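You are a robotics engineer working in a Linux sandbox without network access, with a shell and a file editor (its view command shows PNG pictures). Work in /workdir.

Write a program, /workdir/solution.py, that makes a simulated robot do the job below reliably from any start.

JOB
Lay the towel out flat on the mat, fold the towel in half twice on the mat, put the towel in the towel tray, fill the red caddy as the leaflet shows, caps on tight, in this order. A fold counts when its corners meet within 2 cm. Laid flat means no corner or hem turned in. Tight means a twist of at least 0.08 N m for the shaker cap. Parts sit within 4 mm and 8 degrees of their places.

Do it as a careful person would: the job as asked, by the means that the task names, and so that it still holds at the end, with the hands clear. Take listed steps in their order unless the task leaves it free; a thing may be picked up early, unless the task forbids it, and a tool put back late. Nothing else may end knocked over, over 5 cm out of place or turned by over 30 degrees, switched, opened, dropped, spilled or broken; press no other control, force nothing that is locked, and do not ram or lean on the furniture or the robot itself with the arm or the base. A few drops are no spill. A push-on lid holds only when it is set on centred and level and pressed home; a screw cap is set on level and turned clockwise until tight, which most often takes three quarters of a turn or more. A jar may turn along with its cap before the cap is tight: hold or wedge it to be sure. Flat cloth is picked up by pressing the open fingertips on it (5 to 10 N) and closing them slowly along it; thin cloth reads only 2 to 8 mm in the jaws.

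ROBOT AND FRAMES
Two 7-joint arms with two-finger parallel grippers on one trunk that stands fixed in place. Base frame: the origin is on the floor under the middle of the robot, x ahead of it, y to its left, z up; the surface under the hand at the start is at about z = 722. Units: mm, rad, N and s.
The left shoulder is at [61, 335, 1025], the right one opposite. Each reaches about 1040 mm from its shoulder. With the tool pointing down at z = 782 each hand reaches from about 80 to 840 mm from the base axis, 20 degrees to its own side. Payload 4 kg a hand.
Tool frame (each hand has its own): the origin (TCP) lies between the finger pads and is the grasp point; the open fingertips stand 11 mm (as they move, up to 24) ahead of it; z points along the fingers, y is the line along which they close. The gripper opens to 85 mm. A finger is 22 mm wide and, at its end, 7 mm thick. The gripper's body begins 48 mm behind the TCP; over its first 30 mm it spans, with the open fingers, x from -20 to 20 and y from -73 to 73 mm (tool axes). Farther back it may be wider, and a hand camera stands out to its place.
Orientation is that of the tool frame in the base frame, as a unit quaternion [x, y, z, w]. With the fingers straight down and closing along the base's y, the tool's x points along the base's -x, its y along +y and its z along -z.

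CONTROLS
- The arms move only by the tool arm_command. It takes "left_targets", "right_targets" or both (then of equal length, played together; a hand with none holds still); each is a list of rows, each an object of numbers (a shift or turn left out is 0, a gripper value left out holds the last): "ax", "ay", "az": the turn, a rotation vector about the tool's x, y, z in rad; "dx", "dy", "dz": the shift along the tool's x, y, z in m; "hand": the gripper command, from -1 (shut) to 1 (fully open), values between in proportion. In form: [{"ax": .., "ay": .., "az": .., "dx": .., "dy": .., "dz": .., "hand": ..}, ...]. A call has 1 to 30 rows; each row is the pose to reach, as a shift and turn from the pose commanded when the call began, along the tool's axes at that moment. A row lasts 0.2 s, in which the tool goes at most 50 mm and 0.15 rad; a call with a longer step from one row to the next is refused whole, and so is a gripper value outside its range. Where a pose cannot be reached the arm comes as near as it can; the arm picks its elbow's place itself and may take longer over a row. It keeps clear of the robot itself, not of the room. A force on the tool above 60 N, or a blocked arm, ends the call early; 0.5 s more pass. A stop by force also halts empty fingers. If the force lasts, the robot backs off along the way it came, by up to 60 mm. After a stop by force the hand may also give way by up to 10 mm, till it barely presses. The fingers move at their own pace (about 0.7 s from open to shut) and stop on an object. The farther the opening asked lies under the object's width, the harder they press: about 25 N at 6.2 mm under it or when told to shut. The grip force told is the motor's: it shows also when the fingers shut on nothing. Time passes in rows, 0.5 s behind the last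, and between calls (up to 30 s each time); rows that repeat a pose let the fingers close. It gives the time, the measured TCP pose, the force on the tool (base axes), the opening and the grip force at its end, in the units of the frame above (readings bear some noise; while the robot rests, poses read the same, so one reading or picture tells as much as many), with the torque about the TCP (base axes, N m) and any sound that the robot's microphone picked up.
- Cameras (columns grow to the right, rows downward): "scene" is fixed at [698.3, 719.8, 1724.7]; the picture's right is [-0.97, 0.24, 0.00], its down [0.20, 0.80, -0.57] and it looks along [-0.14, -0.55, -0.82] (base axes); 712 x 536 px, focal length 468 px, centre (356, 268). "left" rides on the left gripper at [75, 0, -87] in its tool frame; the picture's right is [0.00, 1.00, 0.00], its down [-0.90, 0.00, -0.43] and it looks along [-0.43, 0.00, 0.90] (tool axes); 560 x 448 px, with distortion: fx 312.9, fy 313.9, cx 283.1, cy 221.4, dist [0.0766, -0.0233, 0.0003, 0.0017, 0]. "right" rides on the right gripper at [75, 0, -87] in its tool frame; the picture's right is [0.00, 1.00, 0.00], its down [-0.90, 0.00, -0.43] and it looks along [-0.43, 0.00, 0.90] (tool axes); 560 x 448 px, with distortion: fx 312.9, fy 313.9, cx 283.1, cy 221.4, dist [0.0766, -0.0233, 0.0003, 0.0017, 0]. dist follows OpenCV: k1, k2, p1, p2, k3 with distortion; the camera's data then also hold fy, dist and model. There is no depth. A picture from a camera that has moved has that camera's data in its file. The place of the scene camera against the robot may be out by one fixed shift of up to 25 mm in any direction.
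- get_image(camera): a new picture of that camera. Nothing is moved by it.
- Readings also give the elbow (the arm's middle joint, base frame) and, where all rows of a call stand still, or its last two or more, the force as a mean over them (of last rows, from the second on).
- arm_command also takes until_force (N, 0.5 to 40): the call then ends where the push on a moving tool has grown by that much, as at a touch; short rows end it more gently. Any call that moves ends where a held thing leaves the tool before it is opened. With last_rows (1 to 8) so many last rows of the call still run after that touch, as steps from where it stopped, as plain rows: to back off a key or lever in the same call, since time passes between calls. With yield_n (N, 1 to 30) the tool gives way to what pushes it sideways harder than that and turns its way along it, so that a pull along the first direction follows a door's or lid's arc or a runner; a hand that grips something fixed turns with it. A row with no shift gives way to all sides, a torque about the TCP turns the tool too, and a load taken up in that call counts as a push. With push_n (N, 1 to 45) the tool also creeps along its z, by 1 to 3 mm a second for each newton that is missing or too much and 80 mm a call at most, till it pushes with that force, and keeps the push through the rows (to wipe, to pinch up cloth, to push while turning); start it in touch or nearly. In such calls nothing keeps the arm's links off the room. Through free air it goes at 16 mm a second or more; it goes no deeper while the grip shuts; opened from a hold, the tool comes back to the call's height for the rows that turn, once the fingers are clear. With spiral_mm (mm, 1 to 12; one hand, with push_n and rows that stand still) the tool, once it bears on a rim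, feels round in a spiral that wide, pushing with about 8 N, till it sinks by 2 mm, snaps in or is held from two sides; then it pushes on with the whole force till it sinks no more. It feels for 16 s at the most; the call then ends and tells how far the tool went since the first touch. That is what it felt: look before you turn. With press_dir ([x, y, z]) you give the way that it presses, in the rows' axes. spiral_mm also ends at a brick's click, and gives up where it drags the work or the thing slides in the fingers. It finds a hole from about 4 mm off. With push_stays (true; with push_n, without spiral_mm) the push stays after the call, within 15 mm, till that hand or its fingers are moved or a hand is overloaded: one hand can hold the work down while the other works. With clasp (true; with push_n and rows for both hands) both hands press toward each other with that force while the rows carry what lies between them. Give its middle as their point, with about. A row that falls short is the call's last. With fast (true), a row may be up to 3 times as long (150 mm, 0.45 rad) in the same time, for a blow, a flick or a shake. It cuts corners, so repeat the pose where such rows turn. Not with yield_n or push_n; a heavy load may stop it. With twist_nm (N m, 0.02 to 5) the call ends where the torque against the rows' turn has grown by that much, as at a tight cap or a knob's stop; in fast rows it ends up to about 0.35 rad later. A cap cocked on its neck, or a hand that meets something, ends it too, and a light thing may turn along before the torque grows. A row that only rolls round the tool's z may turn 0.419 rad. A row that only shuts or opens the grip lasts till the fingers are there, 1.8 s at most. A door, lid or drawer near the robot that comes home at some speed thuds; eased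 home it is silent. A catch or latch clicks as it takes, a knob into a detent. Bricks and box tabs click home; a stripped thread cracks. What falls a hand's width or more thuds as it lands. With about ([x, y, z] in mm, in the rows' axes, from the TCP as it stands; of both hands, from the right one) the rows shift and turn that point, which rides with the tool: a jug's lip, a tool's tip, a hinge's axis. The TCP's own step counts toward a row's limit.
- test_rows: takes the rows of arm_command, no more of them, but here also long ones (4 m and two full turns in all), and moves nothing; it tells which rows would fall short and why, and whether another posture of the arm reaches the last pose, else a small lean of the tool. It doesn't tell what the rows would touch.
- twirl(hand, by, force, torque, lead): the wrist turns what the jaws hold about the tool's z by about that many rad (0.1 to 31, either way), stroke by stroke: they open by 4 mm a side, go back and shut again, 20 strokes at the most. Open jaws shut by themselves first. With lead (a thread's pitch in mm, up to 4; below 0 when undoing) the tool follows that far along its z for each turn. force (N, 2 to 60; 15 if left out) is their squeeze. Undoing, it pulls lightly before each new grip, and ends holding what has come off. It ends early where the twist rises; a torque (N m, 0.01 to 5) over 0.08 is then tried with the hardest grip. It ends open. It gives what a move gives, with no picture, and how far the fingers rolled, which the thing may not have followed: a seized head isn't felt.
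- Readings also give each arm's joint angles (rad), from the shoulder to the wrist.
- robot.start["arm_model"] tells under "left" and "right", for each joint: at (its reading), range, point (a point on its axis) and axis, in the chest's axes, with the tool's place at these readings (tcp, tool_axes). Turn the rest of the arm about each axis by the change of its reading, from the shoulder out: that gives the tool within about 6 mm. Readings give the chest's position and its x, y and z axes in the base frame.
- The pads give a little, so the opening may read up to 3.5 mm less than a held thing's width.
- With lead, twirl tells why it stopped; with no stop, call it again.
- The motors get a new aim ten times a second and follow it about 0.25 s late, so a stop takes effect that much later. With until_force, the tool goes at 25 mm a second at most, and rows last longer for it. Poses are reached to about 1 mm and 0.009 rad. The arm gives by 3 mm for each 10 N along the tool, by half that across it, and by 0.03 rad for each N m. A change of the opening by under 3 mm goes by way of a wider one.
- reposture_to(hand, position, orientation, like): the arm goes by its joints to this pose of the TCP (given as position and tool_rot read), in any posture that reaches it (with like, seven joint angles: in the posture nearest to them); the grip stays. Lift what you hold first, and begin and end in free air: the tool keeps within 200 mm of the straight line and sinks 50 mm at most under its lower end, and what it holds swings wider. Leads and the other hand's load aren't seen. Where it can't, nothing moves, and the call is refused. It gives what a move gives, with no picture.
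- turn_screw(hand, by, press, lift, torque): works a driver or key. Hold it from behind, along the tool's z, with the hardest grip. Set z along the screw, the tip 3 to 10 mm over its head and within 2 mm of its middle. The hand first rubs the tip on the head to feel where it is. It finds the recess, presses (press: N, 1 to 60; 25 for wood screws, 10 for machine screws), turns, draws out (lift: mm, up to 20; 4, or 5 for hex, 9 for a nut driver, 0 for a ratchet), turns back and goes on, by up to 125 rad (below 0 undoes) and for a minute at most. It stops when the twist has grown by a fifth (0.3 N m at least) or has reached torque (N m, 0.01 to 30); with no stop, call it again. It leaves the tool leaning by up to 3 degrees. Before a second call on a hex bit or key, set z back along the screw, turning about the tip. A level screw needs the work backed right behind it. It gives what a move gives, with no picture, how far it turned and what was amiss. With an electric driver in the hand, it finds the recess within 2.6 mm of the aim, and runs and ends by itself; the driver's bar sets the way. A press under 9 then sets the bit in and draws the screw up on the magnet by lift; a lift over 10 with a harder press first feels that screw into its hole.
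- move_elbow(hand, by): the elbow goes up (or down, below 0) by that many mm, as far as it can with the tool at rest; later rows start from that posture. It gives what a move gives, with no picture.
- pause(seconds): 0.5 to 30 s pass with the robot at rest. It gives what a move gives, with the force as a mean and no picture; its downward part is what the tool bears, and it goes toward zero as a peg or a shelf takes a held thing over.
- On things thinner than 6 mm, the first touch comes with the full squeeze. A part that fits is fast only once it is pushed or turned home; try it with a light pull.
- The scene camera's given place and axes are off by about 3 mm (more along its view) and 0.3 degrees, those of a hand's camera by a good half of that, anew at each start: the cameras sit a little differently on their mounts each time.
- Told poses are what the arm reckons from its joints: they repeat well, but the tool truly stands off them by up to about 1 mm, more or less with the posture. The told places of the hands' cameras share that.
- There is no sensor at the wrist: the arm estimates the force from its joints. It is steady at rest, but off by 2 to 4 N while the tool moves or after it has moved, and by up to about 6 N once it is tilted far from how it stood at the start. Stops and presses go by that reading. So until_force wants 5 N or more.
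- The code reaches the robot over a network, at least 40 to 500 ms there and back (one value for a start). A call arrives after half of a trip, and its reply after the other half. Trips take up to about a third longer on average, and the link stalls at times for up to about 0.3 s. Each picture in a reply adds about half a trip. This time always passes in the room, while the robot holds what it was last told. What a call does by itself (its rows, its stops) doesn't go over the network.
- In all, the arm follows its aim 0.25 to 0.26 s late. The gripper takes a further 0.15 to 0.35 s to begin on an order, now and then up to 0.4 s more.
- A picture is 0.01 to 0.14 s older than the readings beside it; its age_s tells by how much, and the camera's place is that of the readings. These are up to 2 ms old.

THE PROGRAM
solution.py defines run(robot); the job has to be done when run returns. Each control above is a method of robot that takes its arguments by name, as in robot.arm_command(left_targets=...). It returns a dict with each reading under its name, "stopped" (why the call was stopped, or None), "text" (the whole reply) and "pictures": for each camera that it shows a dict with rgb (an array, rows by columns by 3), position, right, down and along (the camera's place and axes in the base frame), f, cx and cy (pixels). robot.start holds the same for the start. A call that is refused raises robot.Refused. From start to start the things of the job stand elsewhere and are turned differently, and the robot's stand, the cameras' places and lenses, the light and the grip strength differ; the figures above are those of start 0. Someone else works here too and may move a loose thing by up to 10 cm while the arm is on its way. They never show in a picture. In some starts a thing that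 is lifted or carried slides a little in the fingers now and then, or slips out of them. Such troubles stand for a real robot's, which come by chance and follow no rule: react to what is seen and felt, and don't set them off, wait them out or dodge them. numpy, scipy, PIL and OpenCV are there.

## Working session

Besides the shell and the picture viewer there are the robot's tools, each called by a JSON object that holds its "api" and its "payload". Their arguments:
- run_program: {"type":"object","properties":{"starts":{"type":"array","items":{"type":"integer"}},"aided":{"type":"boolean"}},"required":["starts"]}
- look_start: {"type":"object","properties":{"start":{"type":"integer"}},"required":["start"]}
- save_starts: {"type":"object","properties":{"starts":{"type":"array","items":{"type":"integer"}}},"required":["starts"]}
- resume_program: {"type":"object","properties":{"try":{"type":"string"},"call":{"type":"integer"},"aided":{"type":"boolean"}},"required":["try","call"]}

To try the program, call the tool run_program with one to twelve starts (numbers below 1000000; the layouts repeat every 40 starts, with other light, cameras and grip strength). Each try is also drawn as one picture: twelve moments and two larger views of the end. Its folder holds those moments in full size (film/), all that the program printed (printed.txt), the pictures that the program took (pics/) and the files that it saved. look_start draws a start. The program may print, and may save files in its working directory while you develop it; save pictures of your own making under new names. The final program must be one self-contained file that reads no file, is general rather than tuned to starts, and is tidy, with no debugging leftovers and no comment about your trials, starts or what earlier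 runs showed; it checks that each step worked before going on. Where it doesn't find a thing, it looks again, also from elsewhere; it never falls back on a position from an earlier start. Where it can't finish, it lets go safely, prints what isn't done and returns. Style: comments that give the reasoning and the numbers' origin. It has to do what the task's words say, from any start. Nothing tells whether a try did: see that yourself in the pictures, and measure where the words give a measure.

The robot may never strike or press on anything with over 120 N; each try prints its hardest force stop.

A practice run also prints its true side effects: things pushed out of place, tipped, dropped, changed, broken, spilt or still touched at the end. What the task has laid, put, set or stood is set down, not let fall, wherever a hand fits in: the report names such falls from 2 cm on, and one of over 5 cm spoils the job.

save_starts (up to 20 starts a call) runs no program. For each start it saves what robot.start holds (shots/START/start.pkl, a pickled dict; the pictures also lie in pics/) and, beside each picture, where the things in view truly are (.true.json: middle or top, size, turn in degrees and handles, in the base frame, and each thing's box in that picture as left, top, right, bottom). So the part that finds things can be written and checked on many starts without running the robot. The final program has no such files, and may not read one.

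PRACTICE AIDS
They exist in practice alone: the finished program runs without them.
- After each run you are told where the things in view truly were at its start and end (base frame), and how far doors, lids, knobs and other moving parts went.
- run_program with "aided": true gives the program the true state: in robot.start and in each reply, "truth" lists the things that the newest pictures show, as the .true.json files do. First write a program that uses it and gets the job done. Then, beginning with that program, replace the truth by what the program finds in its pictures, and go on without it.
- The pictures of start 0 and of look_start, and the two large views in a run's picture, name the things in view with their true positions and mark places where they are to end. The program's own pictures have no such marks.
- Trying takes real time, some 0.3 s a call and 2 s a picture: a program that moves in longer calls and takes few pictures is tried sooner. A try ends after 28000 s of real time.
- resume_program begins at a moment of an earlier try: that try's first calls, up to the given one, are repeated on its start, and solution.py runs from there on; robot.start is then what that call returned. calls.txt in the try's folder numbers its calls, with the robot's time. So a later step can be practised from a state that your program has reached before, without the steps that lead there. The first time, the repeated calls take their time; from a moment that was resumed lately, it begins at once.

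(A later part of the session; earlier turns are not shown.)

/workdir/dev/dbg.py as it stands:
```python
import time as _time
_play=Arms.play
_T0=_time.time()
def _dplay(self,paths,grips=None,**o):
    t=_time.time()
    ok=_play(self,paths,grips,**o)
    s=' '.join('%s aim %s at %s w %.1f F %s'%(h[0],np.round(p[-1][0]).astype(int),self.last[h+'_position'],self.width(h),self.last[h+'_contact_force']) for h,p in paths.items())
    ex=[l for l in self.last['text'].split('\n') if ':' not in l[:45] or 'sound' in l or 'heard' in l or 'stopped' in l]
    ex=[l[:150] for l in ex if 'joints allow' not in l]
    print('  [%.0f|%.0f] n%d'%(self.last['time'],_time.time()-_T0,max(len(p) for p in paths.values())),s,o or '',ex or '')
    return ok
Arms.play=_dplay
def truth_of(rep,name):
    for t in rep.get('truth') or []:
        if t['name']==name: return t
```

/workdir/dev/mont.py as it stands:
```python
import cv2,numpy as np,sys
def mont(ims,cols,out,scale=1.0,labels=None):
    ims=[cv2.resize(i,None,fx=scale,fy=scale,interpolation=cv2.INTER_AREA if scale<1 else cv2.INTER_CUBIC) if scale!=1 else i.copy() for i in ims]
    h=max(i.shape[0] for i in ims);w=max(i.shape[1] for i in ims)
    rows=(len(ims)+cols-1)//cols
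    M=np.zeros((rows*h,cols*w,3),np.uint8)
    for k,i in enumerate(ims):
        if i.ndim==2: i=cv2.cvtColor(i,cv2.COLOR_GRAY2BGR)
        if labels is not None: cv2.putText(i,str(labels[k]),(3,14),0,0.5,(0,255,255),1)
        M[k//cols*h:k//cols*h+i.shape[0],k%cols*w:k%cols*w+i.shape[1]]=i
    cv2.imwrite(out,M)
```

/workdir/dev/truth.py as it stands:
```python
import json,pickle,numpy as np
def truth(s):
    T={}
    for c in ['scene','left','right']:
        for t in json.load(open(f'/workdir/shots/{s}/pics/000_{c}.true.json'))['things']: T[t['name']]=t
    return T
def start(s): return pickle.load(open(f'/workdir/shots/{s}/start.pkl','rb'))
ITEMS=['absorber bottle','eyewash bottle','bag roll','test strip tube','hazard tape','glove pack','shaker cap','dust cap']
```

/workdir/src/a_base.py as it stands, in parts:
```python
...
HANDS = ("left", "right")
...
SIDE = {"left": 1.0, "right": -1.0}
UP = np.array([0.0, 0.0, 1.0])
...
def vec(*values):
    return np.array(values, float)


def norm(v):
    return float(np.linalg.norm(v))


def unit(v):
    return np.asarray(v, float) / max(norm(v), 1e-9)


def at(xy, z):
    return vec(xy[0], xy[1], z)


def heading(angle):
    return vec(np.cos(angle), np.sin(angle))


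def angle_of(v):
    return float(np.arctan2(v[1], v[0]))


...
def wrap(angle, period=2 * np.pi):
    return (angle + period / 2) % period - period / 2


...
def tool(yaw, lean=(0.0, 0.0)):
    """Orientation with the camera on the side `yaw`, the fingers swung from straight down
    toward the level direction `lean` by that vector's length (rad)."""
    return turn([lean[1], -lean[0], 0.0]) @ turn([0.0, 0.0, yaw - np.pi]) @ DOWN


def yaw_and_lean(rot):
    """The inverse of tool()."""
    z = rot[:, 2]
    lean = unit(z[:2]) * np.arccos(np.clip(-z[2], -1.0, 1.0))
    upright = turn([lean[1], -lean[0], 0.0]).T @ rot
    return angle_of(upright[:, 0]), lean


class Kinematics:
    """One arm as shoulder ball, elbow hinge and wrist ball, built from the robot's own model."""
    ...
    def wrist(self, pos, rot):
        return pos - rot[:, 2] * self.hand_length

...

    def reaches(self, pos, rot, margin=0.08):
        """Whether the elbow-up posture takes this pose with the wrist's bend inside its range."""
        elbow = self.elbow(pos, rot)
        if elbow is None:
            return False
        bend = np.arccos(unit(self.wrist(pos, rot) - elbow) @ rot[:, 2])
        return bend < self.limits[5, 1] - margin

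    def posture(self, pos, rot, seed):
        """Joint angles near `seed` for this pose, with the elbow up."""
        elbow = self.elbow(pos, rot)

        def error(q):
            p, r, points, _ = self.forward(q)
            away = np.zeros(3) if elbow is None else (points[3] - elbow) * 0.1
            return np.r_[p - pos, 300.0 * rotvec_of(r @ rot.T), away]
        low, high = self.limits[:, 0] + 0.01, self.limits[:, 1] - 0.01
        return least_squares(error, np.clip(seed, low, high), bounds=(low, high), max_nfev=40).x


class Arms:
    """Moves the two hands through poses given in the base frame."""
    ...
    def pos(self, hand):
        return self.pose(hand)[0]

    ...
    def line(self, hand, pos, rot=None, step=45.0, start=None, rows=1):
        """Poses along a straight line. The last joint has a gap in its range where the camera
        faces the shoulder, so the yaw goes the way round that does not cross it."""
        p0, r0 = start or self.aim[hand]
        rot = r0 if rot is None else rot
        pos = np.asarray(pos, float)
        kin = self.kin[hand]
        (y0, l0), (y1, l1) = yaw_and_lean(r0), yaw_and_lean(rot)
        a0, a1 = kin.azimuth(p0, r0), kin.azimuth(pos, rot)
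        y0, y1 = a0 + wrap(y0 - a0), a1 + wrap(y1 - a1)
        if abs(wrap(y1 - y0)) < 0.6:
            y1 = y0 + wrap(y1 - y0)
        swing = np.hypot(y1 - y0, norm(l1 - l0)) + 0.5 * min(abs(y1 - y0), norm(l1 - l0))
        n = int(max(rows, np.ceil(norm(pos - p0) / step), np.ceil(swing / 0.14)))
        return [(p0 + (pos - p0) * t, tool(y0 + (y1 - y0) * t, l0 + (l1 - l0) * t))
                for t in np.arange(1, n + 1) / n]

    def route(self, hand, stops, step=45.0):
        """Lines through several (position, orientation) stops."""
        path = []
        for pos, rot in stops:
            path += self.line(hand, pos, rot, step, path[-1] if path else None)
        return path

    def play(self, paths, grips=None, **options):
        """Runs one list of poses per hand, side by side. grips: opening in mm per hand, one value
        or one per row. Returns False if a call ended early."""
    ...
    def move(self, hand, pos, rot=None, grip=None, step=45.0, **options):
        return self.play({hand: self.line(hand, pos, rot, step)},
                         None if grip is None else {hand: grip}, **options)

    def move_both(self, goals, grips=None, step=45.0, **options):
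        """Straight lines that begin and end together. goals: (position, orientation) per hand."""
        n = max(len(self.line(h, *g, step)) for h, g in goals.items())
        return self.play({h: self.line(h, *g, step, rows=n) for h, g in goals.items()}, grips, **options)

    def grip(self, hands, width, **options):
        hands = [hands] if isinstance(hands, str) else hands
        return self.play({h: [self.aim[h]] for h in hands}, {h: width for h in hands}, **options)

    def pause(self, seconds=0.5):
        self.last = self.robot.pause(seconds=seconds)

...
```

{"api": "run_program", "payload": {"starts": [10,18,21], "aided": true}}

```text
start 10: the program ran to its end; ended at 52 s after 21 calls; force stops 0; side effects: none; picture: runs/006_start10/film.png
truly, at the start (base frame, mm): towel middle [685.0, 140.0, 743.0], its own corners [[641.0, 212.0, 723.0], [746.0, 191.0, 733.0], [724.0, 143.0, 760.0], [604.0, 42.0, 725.0]], 24% lying open; mat top [600.0, 5.0, 722.0], turned -90.0 degrees; tray top [510.0, -390.0, 724.0], turned -90.0 degrees; spill kit caddy middle [430.0, 446.0, 736.0], turned -89.0 degrees; absorber bottle middle [680.0, 283.0, 759.0], turned 126.0 degrees; eyewash bottle middle [714.0, 393.0, 757.0], turned -126.0 degrees; bag roll middle [678.0, 553.0, 755.0], turned -75.0 degrees; test strip tube middle [588.0, 332.0, 750.0], turned -141.0 degrees; hazard tape middle [811.0, 352.0, 729.0], turned 99.0 degrees; glove pack middle [616.0, 404.0, 750.0], turned -115.0 degrees; shaker cap middle [529.0, 232.0, 729.0], turned 126.0 degrees; dust cap middle [545.0, 536.0, 730.0], turned -144.0 degrees; towel tray middle [510.0, -390.0, 735.0], turned -90.0 degrees
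truly, at the end (base frame, mm): towel middle [548.0, -54.0, 733.0], its own corners [[645.0, -142.0, 739.0], [696.0, -196.0, 736.0], [447.0, -43.0, 723.0], [374.0, 60.0, 725.0]], 43% lying open; mat top [600.0, 5.0, 722.0], turned -90.0 degrees; tray top [510.0, -390.0, 724.0], turned -90.0 degrees; spill kit caddy middle [430.0, 446.0, 736.0], turned -89.0 degrees; absorber bottle middle [680.0, 283.0, 759.0], turned 126.0 degrees; eyewash bottle middle [714.0, 393.0, 757.0], turned -126.0 degrees; bag roll middle [678.0, 553.0, 755.0], turned -75.0 degrees; test strip tube middle [588.0, 332.0, 750.0], turned -141.0 degrees; hazard tape middle [811.0, 352.0, 729.0], turned 99.0 degrees; glove pack middle [616.0, 404.0, 750.0], turned -115.0 degrees; shaker cap middle [529.0, 232.0, 729.0], turned 126.0 degrees; dust cap middle [545.0, 536.0, 730.0], turned -144.0 degrees; towel tray middle [510.0, -390.0, 735.0], turned -90.0 degrees
  [5|3] n23 r aim [ 380 -300 1000] at [379.9, -300.5, 1000.1] w 85.2 F [-1.7, -0.8, 0.7]  
  [10|6] n19 l aim [617  57 762] at [618.0, 57.1, 762.9] w 40.4 F [0.1, 0.3, 0.9]  
  [11|9] n3 l aim [617  57 732] at [616.9, 57.9, 747.7] w 31.6 F [0.1, 2.4, 4.0] {'until_force': 5} ["stopped in row 3 (left hand): the force on the tool changed by as much as was asked; the commanded pose now lies on the row's line, as far along as th"]
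  [19|31] n8 l aim [617  58 748] at [618.2, 57.2, 748.6] w 6.0 F [0.2, -0.1, 7.4] {'push_n': 7} 
(-0.6843017783249886, array([ 0.23245818, -0.18963964]))
  [24|43] n17 l aim [ 540  -55 1230] at [540.2, -53.7, 1226.7] w 2.0 F [0.6, 0.2, 0.9]  
[0.6, 0.667, -0.316, 0.367, 0.237, 1.824, -0.044]
towel [[559.0, -74.0, 847.0], [581.0, -145.0, 793.0], [552.0, -22.0, 1002.0], [540.0, -45.0, 1147.0]] 0.14
  [28|52] n16 r aim [ 340 -385  950] at [340.4, -385.4, 949.8] w 85.2 F [0.9, -2.2, 5.1]  
[-1.194, 0.901, 0.049, 2.227, -0.92, 1.539, 3.058]
towel [[550.0, -61.0, 848.0], [593.0, -114.0, 790.0], [552.0, -27.0, 1001.0], [539.0, -46.0, 1146.0]] 0.14
  [34|66] n9 l aim [ 540  -55 1230] at [540.5, -53.6, 1226.9] w 2.0 F [2.8, -0.3, -1.3] {'fast': True} 
towel [[547.0, -64.0, 849.0], [597.0, -117.0, 792.0], [549.0, -24.0, 1001.0], [539.0, -47.0, 1146.0]] 0.14
towel [[548.0, -64.0, 849.0], [597.0, -116.0, 792.0], [550.0, -25.0, 1001.0], [539.0, -47.0, 1146.0]] 0.14
towel [[550.0, -62.0, 848.0], [594.0, -120.0, 792.0], [552.0, -26.0, 1001.0], [540.0, -47.0, 1146.0]] 0.14
  [41|80] n16 r aim [ 380 -300 1000] at [380.5, -300.0, 1000.0] w 85.2 F [-1.1, -1.3, -0.2]  
  [43|85] n8 l aim [ 700 -195 1150] at [699.5, -194.3, 1147.1] w 2.0 F [2.4, -2.6, 0.4]  
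  [46|93] n13 l aim [400  65 750] at [400.2, 64.1, 752.2] w 2.4 F [1.9, -0.7, 11.1]  
towel [[645.0, -143.0, 739.0], [696.0, -196.0, 736.0], [447.0, -44.0, 723.0], [380.0, 42.0, 726.0]] 0.41
  [49|99] n1 l aim [400  65 750] at [399.8, 64.9, 753.1] w 60.4 F [0.2, 0.2, 1.0]  
  [51|102] n9 l aim [ 600  -45 1050] at [599.6, -44.0, 1046.4] w 85.2 F [2.7, 0.9, -0.4]  
towel [[645.0, -142.0, 739.0], [696.0, -196.0, 736.0], [447.0, -43.0, 723.0], [374.0, 60.0, 725.0]] 0.43

start 18: the program ran to its end; ended at 53 s after 21 calls; force stops 0; side effects: none; picture: runs/006_start18/film.png
truly, at the start (base frame, mm): towel middle [742.0, 134.0, 739.0], its own corners [[700.0, 191.0, 723.0], [806.0, 162.0, 723.0], [793.0, 112.0, 737.0], [599.0, 59.0, 723.0]], 31% lying open; mat top [600.0, 5.0, 722.0], turned -90.0 degrees; tray top [510.0, -390.0, 724.0], turned -90.0 degrees; spill kit caddy middle [395.0, 357.0, 736.0], turned -91.0 degrees; absorber bottle middle [559.0, 444.0, 757.0], turned -112.0 degrees; eyewash bottle middle [747.0, 298.0, 757.0], turned -8.0 degrees; bag roll middle [752.0, 488.0, 755.0], turned -99.0 degrees; test strip tube middle [507.0, 565.0, 750.0], turned -132.0 degrees; hazard tape middle [599.0, 370.0, 729.0], turned -95.0 degrees; glove pack middle [603.0, 240.0, 752.0], turned -131.0 degrees; shaker cap middle [708.0, 558.0, 727.0], turned -67.0 degrees; dust cap middle [511.0, 298.0, 730.0], turned 180.0 degrees; towel tray middle [510.0, -390.0, 735.0], turned -90.0 degrees
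truly, at the end (base frame, mm): towel middle [740.0, 133.0, 738.0], its own corners [[700.0, 190.0, 723.0], [806.0, 162.0, 723.0], [793.0, 106.0, 736.0], [591.0, 60.0, 723.0]], 32% lying open; mat top [600.0, 5.0, 722.0], turned -90.0 degrees; tray top [510.0, -390.0, 724.0], turned -90.0 degrees; spill kit caddy middle [395.0, 357.0, 736.0], turned -91.0 degrees; absorber bottle middle [559.0, 444.0, 757.0], turned -112.0 degrees; eyewash bottle middle [747.0, 298.0, 757.0], turned -8.0 degrees; bag roll middle [752.0, 488.0, 755.0], turned -99.0 degrees; test strip tube middle [507.0, 565.0, 750.0], turned -132.0 degrees; hazard tape middle [599.0, 370.0, 729.0], turned -95.0 degrees; glove pack middle [603.0, 240.0, 752.0], turned -131.0 degrees; shaker cap middle [708.0, 558.0, 727.0], turned -67.0 degrees; dust cap middle [511.0, 298.0, 730.0], turned 180.0 degrees; towel tray middle [510.0, -390.0, 735.0], turned -90.0 degrees
  [5|3] n23 r aim [ 380 -300 1000] at [380.0, -300.3, 1000.1] w 85.3 F [1.0, 2.0, 0.8]  
  [12|6] n28 l aim [617  68 762] at [617.9, 68.9, 762.7] w 39.6 F [0.7, -0.5, 0.6]  
  [14|8] n3 l aim [617  68 732] at [617.5, 68.2, 746.0] w 40.0 F [-1.6, -0.1, 2.0] {'until_force': 5} ["stopped in row 3 (left hand): the force on the tool changed by as much as was asked; the commanded pose now lies on the row's line, as far along as th"]
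  [17|15] n8 l aim [618  68 746] at [618.9, 67.7, 747.3] w 0.0 F [-1.7, 0.6, 7.8] {'push_n': 7} 
(-0.6768828814920799, array([ 0.27283514, -0.21922817]))
  [22|22] n14 l aim [ 540  -55 1230] at [542.6, -53.8, 1225.7] w 0.0 F [0.8, 0.1, -0.2]  
[0.557, 0.609, -0.38, 0.504, 0.267, 1.71, -0.079]
towel [[700.0, 190.0, 723.0], [806.0, 162.0, 723.0], [793.0, 106.0, 736.0], [591.0, 60.0, 723.0]] 0.32
  [27|26] n16 r aim [ 340 -385  950] at [340.4, -385.1, 949.5] w 85.3 F [-2.1, 0.8, -1.0]  
[-1.185, 0.908, 0.058, 2.225, -0.922, 1.548, 3.058]
towel [[700.0, 190.0, 723.0], [806.0, 162.0, 723.0], [793.0, 106.0, 736.0], [591.0, 60.0, 723.0]] 0.32
  [32|32] n9 l aim [ 540  -55 1230] at [542.1, -54.2, 1226.1] w 0.0 F [0.4, -1.2, 1.0] {'fast': True} 
towel [[700.0, 190.0, 723.0], [806.0, 162.0, 723.0], [793.0, 106.0, 736.0], [591.0, 60.0, 723.0]] 0.32
towel [[700.0, 190.0, 723.0], [806.0, 162.0, 723.0], [793.0, 106.0, 736.0], [591.0, 60.0, 723.0]] 0.32
towel [[700.0, 190.0, 723.0], [806.0, 162.0, 723.0], [793.0, 106.0, 736.0], [591.0, 60.0, 723.0]] 0.32
  [41|40] n16 r aim [ 380 -300 1000] at [380.3, -300.2, 1000.5] w 85.3 F [-0.5, 0.4, -0.4]  
  [44|42] n8 l aim [ 700 -195 1150] at [701.5, -194.7, 1144.1] w 0.0 F [0.7, -1.3, 0.0]  
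  [48|45] n13 l aim [400  65 750] at [398.2, 65.5, 747.1] w 0.0 F [0.7, -0.6, 1.1]  
towel [[700.0, 190.0, 723.0], [806.0, 162.0, 723.0], [793.0, 106.0, 736.0], [591.0, 60.0, 723.0]] 0.32
  [50|47] n1 l aim [400  65 750] at [398.6, 65.1, 747.4] w 60.3 F [0.4, -0.7, 0.8]  
  [52|49] n9 l aim [ 600  -45 1050] at [601.1, -43.5, 1044.9] w 85.3 F [0.1, 0.0, -1.2]  
towel [[700.0, 190.0, 723.0], [806.0, 162.0, 723.0], [793.0, 106.0, 736.0], [591.0, 60.0, 723.0]] 0.32

start 21: the program ran to its end; ended at 51 s after 21 calls; force stops 0; side effects: none; picture: runs/006_start21/film.png
truly, at the start (base frame, mm): towel middle [816.0, 201.0, 738.0], its own corners [[741.0, 238.0, 723.0], [855.0, 275.0, 721.0], [882.0, 203.0, 747.0], [785.0, 58.0, 724.0]], 34% lying open; mat top [600.0, 5.0, 722.0], turned -90.0 degrees; tray top [510.0, -390.0, 724.0], turned -90.0 degrees; spill kit caddy middle [419.0, 356.0, 737.0], turned -96.0 degrees; absorber bottle middle [603.0, 356.0, 757.0], turned -178.0 degrees; eyewash bottle middle [758.0, 404.0, 757.0], turned 76.0 degrees; bag roll middle [663.0, 331.0, 755.0], turned -153.0 degrees; test strip tube middle [539.0, 482.0, 750.0], turned -74.0 degrees; hazard tape middle [663.0, 467.0, 729.0], turned -20.0 degrees; glove pack middle [490.0, 556.0, 750.0], turned 36.0 degrees; shaker cap middle [677.0, 206.0, 729.0], turned -27.0 degrees; dust cap middle [810.0, 539.0, 730.0], turned 168.0 degrees
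truly, at the end (base frame, mm): towel middle [521.0, -42.0, 734.0], its own corners [[551.0, -53.0, 723.0], [608.0, -228.0, 723.0], [550.0, -98.0, 748.0], [391.0, -13.0, 731.0]], 34% lying open; mat top [600.0, 5.0, 722.0], turned -90.0 degrees; tray top [510.0, -390.0, 724.0], turned -90.0 degrees; spill kit caddy middle [419.0, 356.0, 737.0], turned -96.0 degrees; absorber bottle middle [603.0, 356.0, 757.0], turned -178.0 degrees; eyewash bottle middle [758.0, 404.0, 757.0], turned 76.0 degrees; bag roll middle [663.0, 331.0, 755.0], turned -153.0 degrees; test strip tube middle [539.0, 482.0, 750.0], turned -74.0 degrees; hazard tape middle [663.0, 467.0, 729.0], turned -20.0 degrees; glove pack middle [490.0, 556.0, 750.0], turned 36.0 degrees; shaker cap middle [676.0, 206.0, 729.0], turned -28.0 degrees; dust cap middle [810.0, 539.0, 730.0], turned 168.0 degrees; towel tray middle [510.0, -390.0, 735.0], turned -90.0 degrees
  [5|3] n23 r aim [ 380 -300 1000] at [379.8, -299.8, 1000.0] w 85.1 F [1.0, 0.5, -0.9]  
  [10|6] n16 l aim [789  78 762] at [790.2, 76.7, 765.3] w 40.0 F [0.3, -0.5, -0.3]  
  [11|10] n3 l aim [789  78 732] at [789.4, 76.8, 749.9] w 40.0 F [-0.5, -1.4, 1.7] {'until_force': 5} ["stopped in row 3 (left hand): the force on the tool changed by as much as was asked; the commanded pose now lies on the row's line, as far along as th"]
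  [15|17] n8 l aim [789  77 750] at [791.2, 76.2, 748.8] w 2.3 F [-1.5, 0.3, 6.4] {'push_n': 7} 
(-0.6832497635093231, array([ 0.23265756, -0.18939499]))
  [20|31] n19 l aim [ 540  -55 1230] at [541.6, -56.3, 1224.5] w 2.1 F [-0.9, -0.1, -1.5]  
[0.703, 0.661, 0.134, 0.361, -0.105, 1.827, 0.03]
towel [[541.0, 4.0, 893.0], [537.0, -94.0, 827.0], [544.0, -91.0, 984.0], [518.0, -45.0, 1164.0]] 0.11
  [25|43] n16 r aim [ 340 -385  950] at [339.8, -385.2, 950.0] w 85.1 F [-1.0, 0.7, 1.2]  
[-1.196, 0.906, 0.049, 2.229, -0.92, 1.543, 3.058]
towel [[560.0, 12.0, 894.0], [553.0, -83.0, 826.0], [550.0, -85.0, 984.0], [519.0, -44.0, 1163.0]] 0.11
  [31|60] n9 l aim [ 540  -55 1230] at [541.2, -56.3, 1224.7] w 2.1 F [-0.6, 0.0, -0.3] {'fast': True} 
towel [[563.0, 11.0, 893.0], [553.0, -84.0, 825.0], [549.0, -85.0, 984.0], [519.0, -45.0, 1163.0]] 0.11
towel [[557.0, 9.0, 893.0], [554.0, -83.0, 825.0], [550.0, -85.0, 984.0], [519.0, -45.0, 1163.0]] 0.11
towel [[559.0, 11.0, 893.0], [555.0, -83.0, 825.0], [550.0, -85.0, 984.0], [519.0, -45.0, 1163.0]] 0.11
  [39|79] n16 r aim [ 380 -300 1000] at [380.4, -299.5, 1000.1] w 85.1 F [1.6, 0.8, -2.2]  
  [41|85] n8 l aim [ 700 -195 1150] at [701.1, -195.4, 1144.6] w 2.1 F [-1.9, 0.8, -2.1]  
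  [45|94] n13 l aim [400  65 750] at [400.0, 62.7, 749.7] w 2.1 F [2.8, -3.6, 6.1]  
towel [[551.0, -53.0, 723.0], [608.0, -227.0, 723.0], [549.0, -97.0, 746.0], [379.0, 16.0, 731.0]] 0.33
  [48|103] n1 l aim [400  65 750] at [399.3, 63.3, 750.4] w 60.0 F [-0.9, -0.5, 0.3]  
  [51|107] n9 l aim [ 600  -45 1050] at [600.8, -45.2, 1045.1] w 84.9 F [-1.0, -2.0, 0.1]  
towel [[551.0, -53.0, 723.0], [608.0, -228.0, 723.0], [550.0, -98.0, 748.0], [391.0, -13.0, 731.0]] 0.34
```

```bash
ls /workdir/runs
```

```text
002_start1
004_start0
005_start10
005_start3
006_start10
006_start18
006_start21
```

```bash
cd /workdir; cat > dev/show.py <<'E'
import sys,glob,os;sys.path.insert(0,'/workdir/dev')
from mont import *
# usage: show.py out cols scale  rundir:sel ...   sel = python slice on pictures after 000, optional cam prefix
out,cols,sc=sys.argv[1],int(sys.argv[2]),float(sys.argv[3])
ims=[];lab=[]
for a in sys.argv[4:]:
    d,_,sel=a.partition('@')
    fs=[f for f in sorted(glob.glob(f'/workdir/runs/{d}/pics/*.png')) if not os.path.basename(f).startswith('000')]
    if sel:
        if sel[0]=='#': 
            want=sel[1:].split(','); fs=[f for w in want for f in fs if int(os.path.basename(f).split('_')[0])==int(w)]
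        elif sel[0] in 'lrs': 
            fs=[f for f in fs if os.path.basename(f).split('_')[1][0]==sel[0]]; sel=sel[1:]
        if sel and sel[0]!='#': fs=eval(f'fs[{sel}]') if ':' in sel else [fs[int(i)] for i in sel.split(',')]
    for f in fs:
        i=cv2.imread(f)
        if i.shape[1]!=560: i=cv2.resize(i,(560,422),interpolation=cv2.INTER_AREA)
        ims.append(i);lab.append(f.split('/')[-3][4:]+' '+os.path.basename(f)[:-4])
mont(ims,cols,'/workdir/dev/'+out,sc,lab)
E
python3 dev/show.py a.png 4 0.85 006_start10@0,2,5,7 006_start21@0,2,5,7 006_start18@0
```

```text
(no output)
```

View /workdir/dev/a.png

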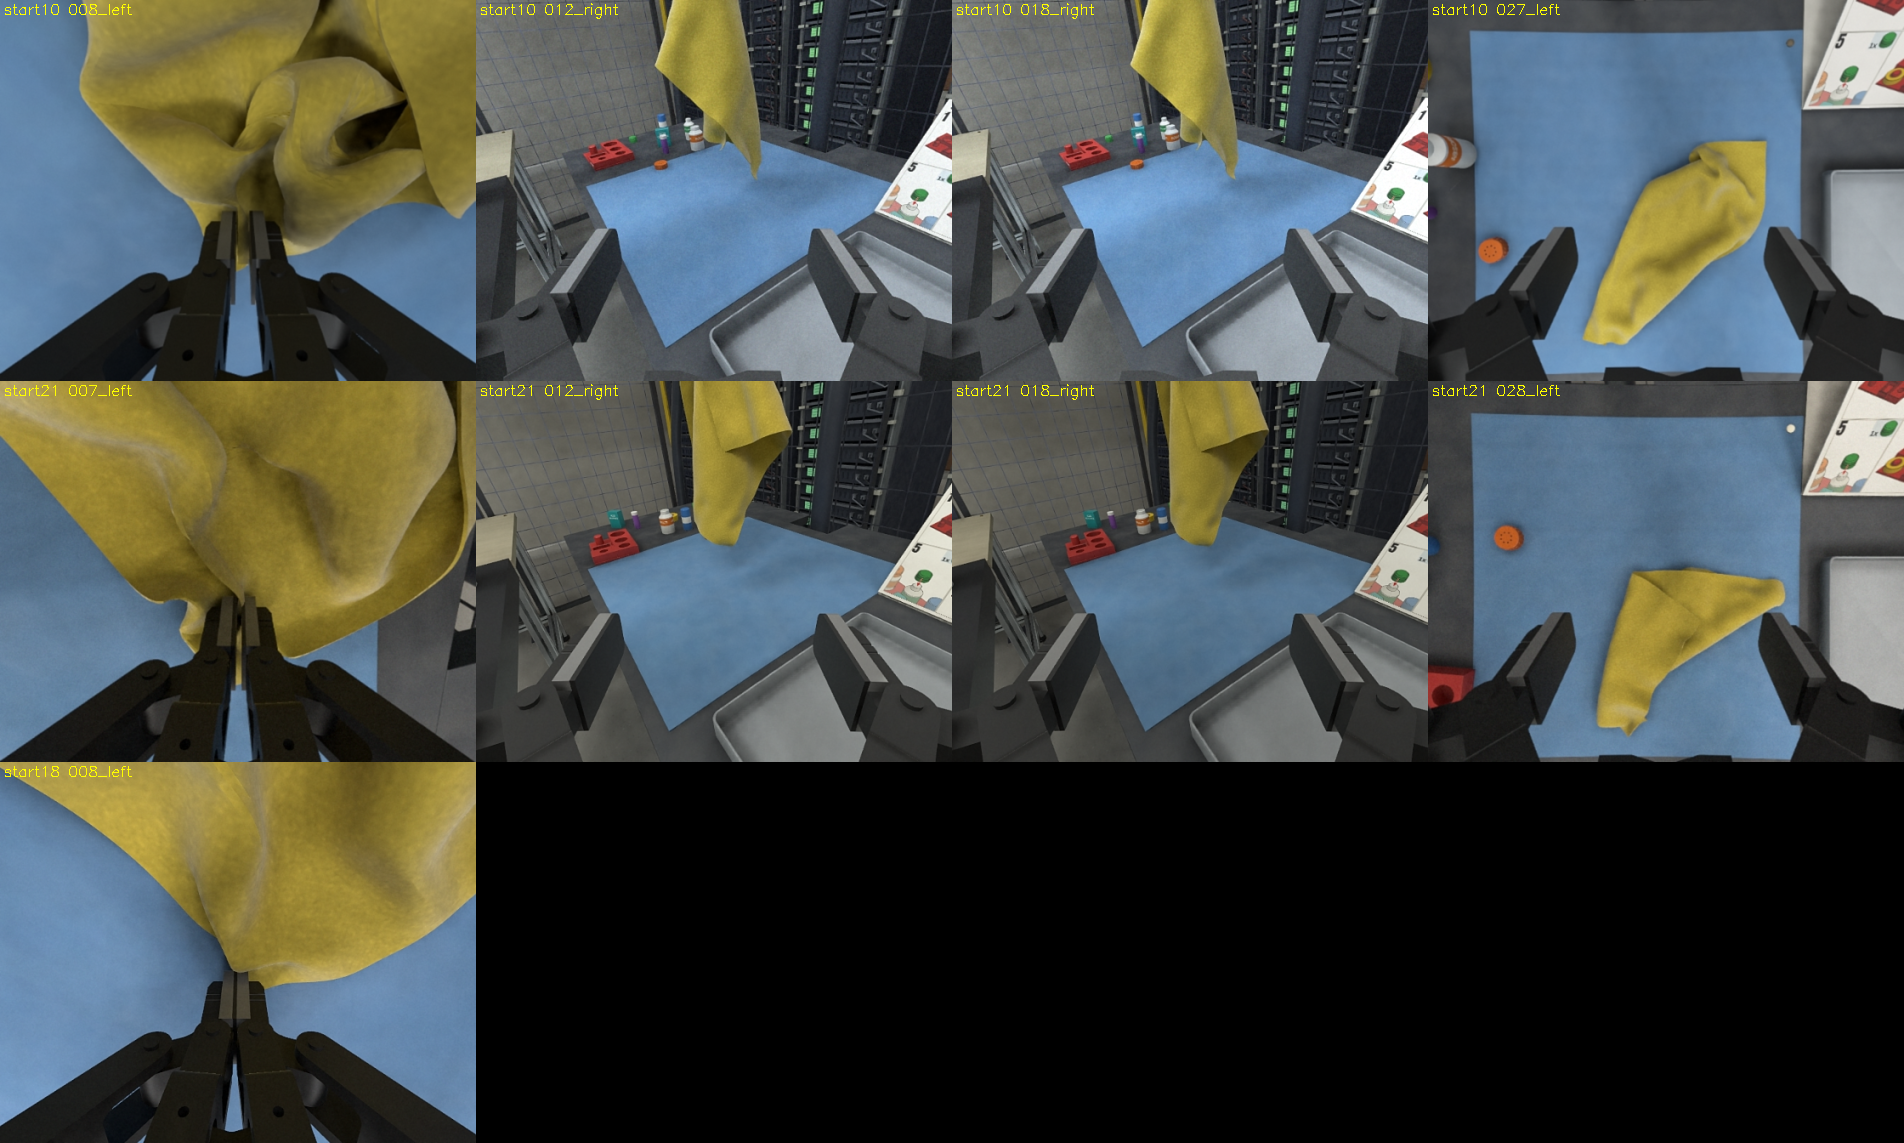

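```bash
cd /workdir; python3 -c "
import sys;sys.path.insert(0,'dev')
from mont import *
r=lambda f:cv2.imread('runs/'+f+'.png')
mont([r('006_start10/pics/018_right')[0:240,170:390],r('006_start21/pics/018_right')[0:240,200:420],r('006_start10/pics/027_left')[160:420,170:410],r('006_start21/pics/028_left')[190:430,190:430]],4,'dev/a.png',2.0)
"; ls runs/006_start21/pics runs/006_start21/film | head -60 | tr '\n' ' '
```

```text
runs/006_start21/film: 00_0s.png 01_5s.png 02_11s.png 03_20s.png 04_20s.png 05_31s.png 06_32s.png 07_39s.png 08_45s.png 09_45s.png 10_51s.png 11_51s.png  runs/006_start21/pics: 000_left.json 000_left.png 000_right.json 000_right.png 000_scene.json 000_scene.png 007_left.json 007_left.png 010_scene.json 010_scene.png 012_right.json 012_right.png 015_right.json 015_right.png 016_scene.json 016_scene.png 018_right.json 018_right.png 024_scene.json 024_scene.png 028_left.json 028_left.png 
```

View /workdir/dev/a.png

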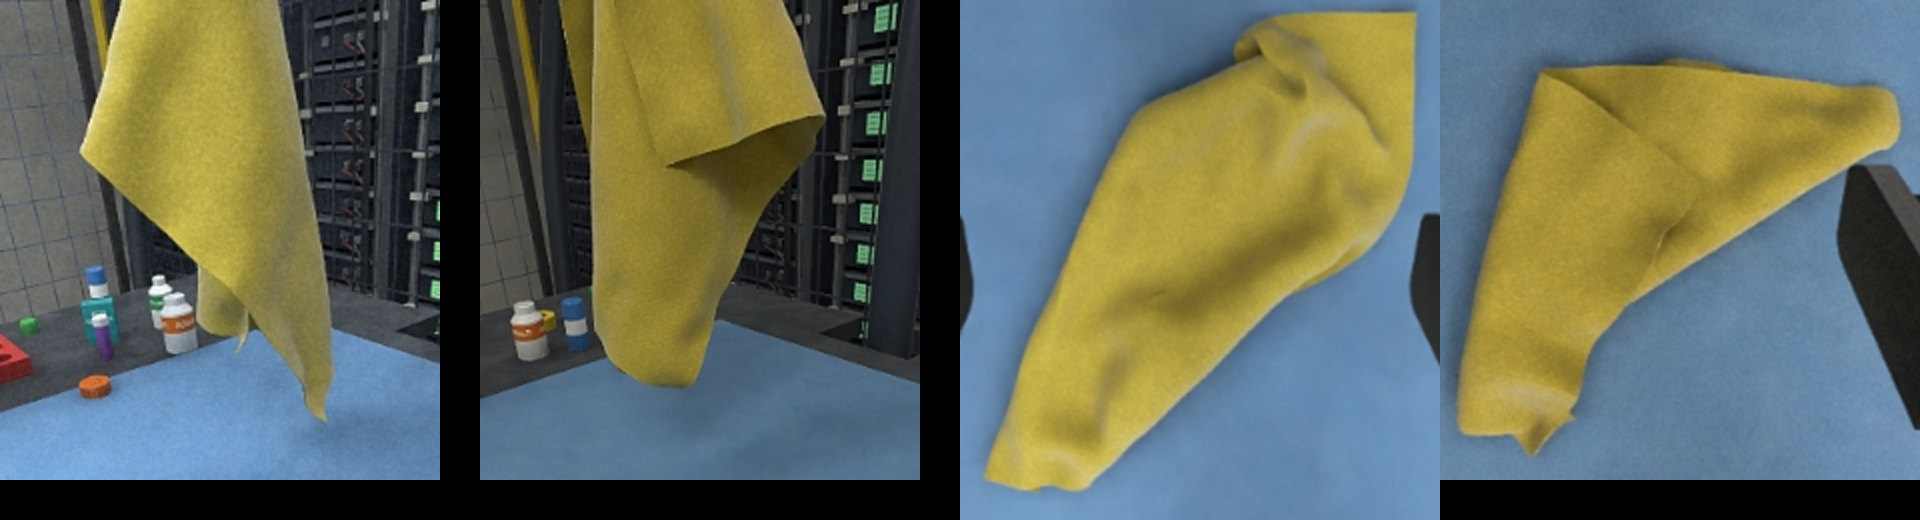

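```bash
cd /workdir; python3 - <<'E'
import re
s=open('src/a_base.py').read()
a=s.index('    def reaches(self'); b=s.index('    def posture(self')
s=s[:a]+'''    def wrist_angles(self, pos, rot):
        """The three wrist angles of the elbow-up posture, up to their signs; None if too far."""
        elbow = self.elbow(pos, rot)
        if elbow is None:
            return None
        fore = unit(self.wrist(pos, rot) - elbow)
        level = unit(np.cross(UP, elbow - self.shoulder + 2.0 * fore * self.fore))
        hinge = unit(np.cross(fore, rot[:, 2]))
        outer = np.cross(rot[:, 2], hinge)
        return vec(np.arctan2(np.cross(level, hinge) @ fore, level @ hinge),
                   np.arccos(np.clip(fore @ rot[:, 2], -1.0, 1.0)),
                   np.arctan2(np.cross(outer, rot[:, 0]) @ rot[:, 2], outer @ rot[:, 0]))

    def reaches(self, pos, rot, margin=0.1):
        """Whether the elbow-up posture takes this pose with the wrist inside its ranges."""
        angles = self.wrist_angles(pos, rot)
        return angles is not None and bool(np.all(np.abs(angles) < self.limits[4:, 1] - margin))

'''+s[b:]
s=s.replace("level = unit(np.cross(UP, elbow - self.shoulder + 2.0 * fore * self.fore))","level = unit(np.cross(UP, self.wrist(pos, rot) - self.shoulder))")
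a=s.index('        kin = self.kin[hand]\n        (y0, l0)'); b=s.index('    def route(')
s=s[:a]+'''        (y0, l0), (y1, l1) = yaw_and_lean(r0), yaw_and_lean(rot)

        def poses(spin):
            swing = np.hypot(spin, norm(l1 - l0)) + 0.5 * min(abs(spin), norm(l1 - l0))
            n = int(max(rows, np.ceil(norm(pos - p0) / step), np.ceil(swing / 0.14)))
            return [(p0 + (pos - p0) * t, tool(y0 + spin * t, l0 + (l1 - l0) * t))
                    for t in np.arange(1, n + 1) / n]

        def crosses_gap(path):
            angles = [self.kin[hand].wrist_angles(*p) for p in [(p0, r0)] + path]
            rolls = [a[2] for a in angles if a is not None]
            return any(abs(a - b) > np.pi and min(abs(a), abs(b)) > 2.5 for a, b in zip(rolls, rolls[1:]))
        spin = wrap(y1 - y0)
        path = poses(spin)
        if abs(spin) > 0.5 and crosses_gap(path):
            return poses(spin - np.sign(spin) * 2 * np.pi)
        return path

'''+s[b:]
open('src/a_base.py','w').write(s)
E
python3 - <<'E'
import sys;sys.path.insert(0,'/workdir/dev');sys.path.insert(0,'/workdir/src')
from a_base import *
from truth import *
print({tuple(truth(s)['tray']['size'])+tuple(truth(s)['mat']['size']) for s in range(40)})
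st=start(0)
for h in HANDS:
    k=Kinematics(st,h);print(k.upper,k.fore,k.hand_length)
    for p,R in [(vec(500,0,800),tool(0)),(vec(500,0,800),tool(1)),(vec(520,-60,830),tool(SIDE[h]*-1.57,(0,-SIDE[h]*1.4))),(vec(520,-60,1300),tool(SIDE[h]*-1.57,(0,-SIDE[h]*1.2))),(vec(520,-60,1300),tool(SIDE[h]*-0.7,heading(-SIDE[h]*.7)*1.0)),(vec(520,-60,830),tool(SIDE[h]*-0.7,heading(-SIDE[h]*.7)*1.4))]:
        q=k.posture(p,R,vec(0,.5,0,1.3,0,1.3,0)); print(h,np.round(q,2),np.round(k.wrist_angles(p,R),2),k.reaches(p,R))
E
```

```text
{(204.0, 274.0, 520.0, 540.0)}
420.76684755336885 314.3446834288756 309.5000161550884
left [ 0.65  0.82  0.02  1.44 -0.02  0.88 -0.62] [ 0.    0.88 -0.65] True
left [ 0.65  0.82  0.02  1.44 -0.02  0.88 -1.62] [ 0.    0.88 -1.65] True
left [ 0.19  1.18  0.02  1.71  1.43 -1.38 -0.26] [-1.72  1.36  2.88] True
left [ 0.23  0.38  0.02  1.2  -1.2   1.37  1.5 ] [-1.19  1.35  1.5 ] True
left [ 0.74  0.07  0.04  1.43 -0.01  0.64  0.  ] [ 0.03  0.64 -0.03] True
left [ 0.72  1.18  0.03  2.25 -0.01 -1.7  -0.03] [3.12 1.69 3.14] False
420.76422138770295 314.4609037702461 309.5004038769578
right [ 0.65  0.82  0.02  1.44 -0.02  0.88 -0.62] [0.   0.88 0.65] True
right [ 0.65  0.82  0.02  1.44 -0.02  0.88  0.38] [ 0.    0.88 -0.35] True
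right [-0.06  1.17  0.02  1.73 -1.47  1.44  2.91] [ 1.47  1.42 -2.91] True
right [-0.02  0.35  0.03  1.24 -1.21  1.61  1.61] [ 1.2   1.59 -1.61] True
right [ 0.39 -0.08  0.02  1.58 -0.43  0.72  0.51] [ 0.4   0.71 -0.48] TrueTraceback (most recent call last):
  File "<stdin>", line 9, in <module>
    return _wrapfunc(a, 'round', decimals=decimals, out=out)
    return _wrapit(obj, method, *args, **kwds)
    result = getattr(arr, method)(*args, **kwds)
TypeError: unsupported operand type(s) for *: 'NoneType' and 'float'
```

```bash
cd /workdir; cat > dev/e2.py <<'E'
def look(A,cam='scene'):
    r=A.robot.get_image(camera=cam); t=truth_of(r,'towel')
    if t: print('towel',cam,t['own_corners'],t['lies_open'],'low',min(c[2] for c in t['corners']))
    return t
def reach_tool(A,h,p,yaw=None,extra=0):
    k=A.kin[h]; az=angle_of(p-k.shoulder)
    for t in np.arange(0,1.6,0.05):
        R=tool(az if yaw is None else yaw,heading(az)*t)
        if k.reaches(p,R): return tool(az if yaw is None else yaw,heading(az)*(t+extra))
def inward(h,lean,a=1.1):
    d=-SIDE[h]*a
    return tool(d+np.pi,heading(d)*lean)
def q(A,h): print('   q',h,A.last[h+'_joint angles'])
def take(A,h,hub):
    R=inward(h,1.5); z=R[:,2]
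    T=look(A,'scene') 
    C=np.array(T['own_corners']); tip=C[np.argmin(C[:,2])]
    A.move(h,tip-z*170+R[:,1]*60,R,85);q(A,h); look(A,h)
    A.move(h,tip-z*170-R[:,1]*60,R,85); T=look(A,h)
    C=np.array(T['own_corners']); tip=C[np.argmin(C[:,2])]+vec(0,0,14)
    A.play({h:A.route(h,[(tip-z*90,R),(tip,R)],30)}); look(A,h)
    A.grip(h,0); look(A,h)
    return norm(A.pos('left')-A.pos('right'))
def run(robot):
    A=Arms(robot)
    T=truth_of(robot.start,'towel'); m=vec(*truth_of(robot.start,'mat')['top'])
    c=vec(*T['centre']); hub=vec(540,m[1]-60,0)
    xy=c[:2]+vec(-20,-20)
    R=reach_tool(A,'left',at(xy,745))
    A.move_both({'right':(vec(420,-330,1000),tool(-1.57)),'left':(at(xy,860),R)},{'left':60})
    A.move('left',at(xy,790))
    A.move('left',at(xy,740),until_force=5,step=10)
    A.grip('left',0)
    p1=at(xy,1000)
    top=at(hub,1400)
    A.play({'left':A.route('left',[(p1,reach_tool(A,'left',p1)),(top,inward('left',1.2))])}); q(A,'left')
    A.pause(1)
    L=take(A,'right',hub); print('L',L)
    # swap
    A.move_both({'left':(at(hub,1250)+vec(0,L*.35,0),inward('left',0.9)),'right':(at(hub,1250)-vec(0,L*.35,0),inward('right',0.9))});q(A,'left');q(A,'right')
    look(A)
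    A.grip('left',60)
    A.move_both({'left':(vec(450,250,1200),inward('left',1.0)),'right':(at(hub,1430),inward('right',1.2))});q(A,'left');q(A,'right')
    A.pause(1)
    L=take(A,'left',hub); print('L',L)
    mid=vec(m[0]-20,m[1]-30,1050)
    g=lambda mid,L,l:{h:(mid+vec(0,SIDE[h]*L/2,0),inward(h,l,1.3)) for h in HANDS}
    A.move_both(g(mid,L-60,0.7));q(A,'left');q(A,'right')
    A.move_both(g(mid,L+30,0.7),until_force=6,step=8)
    L=norm(A.pos('left')-A.pos('right'));print('L',L); look(A)
    A.move_both(g(vec(m[0]+40,mid[1],960),L-10,0.7))
    A.move_both(g(vec(m[0]-190,mid[1],752),L-10,0.5))
    look(A)
    A.grip(HANDS,50)
    A.move_both(g(vec(m[0]-190,mid[1],880),L+60,0.3))
    A.move_both({'right':(vec(420,-400,1000),tool(-1.57)),'left':(vec(m[0]-20,m[1]-30,1050),tool(0,(0.44,0)))},{'left':85})
    look(A,'left')
E
cat src/a_base.py dev/dbg.py dev/e2.py > solution.py
```

```text
(no output)
```

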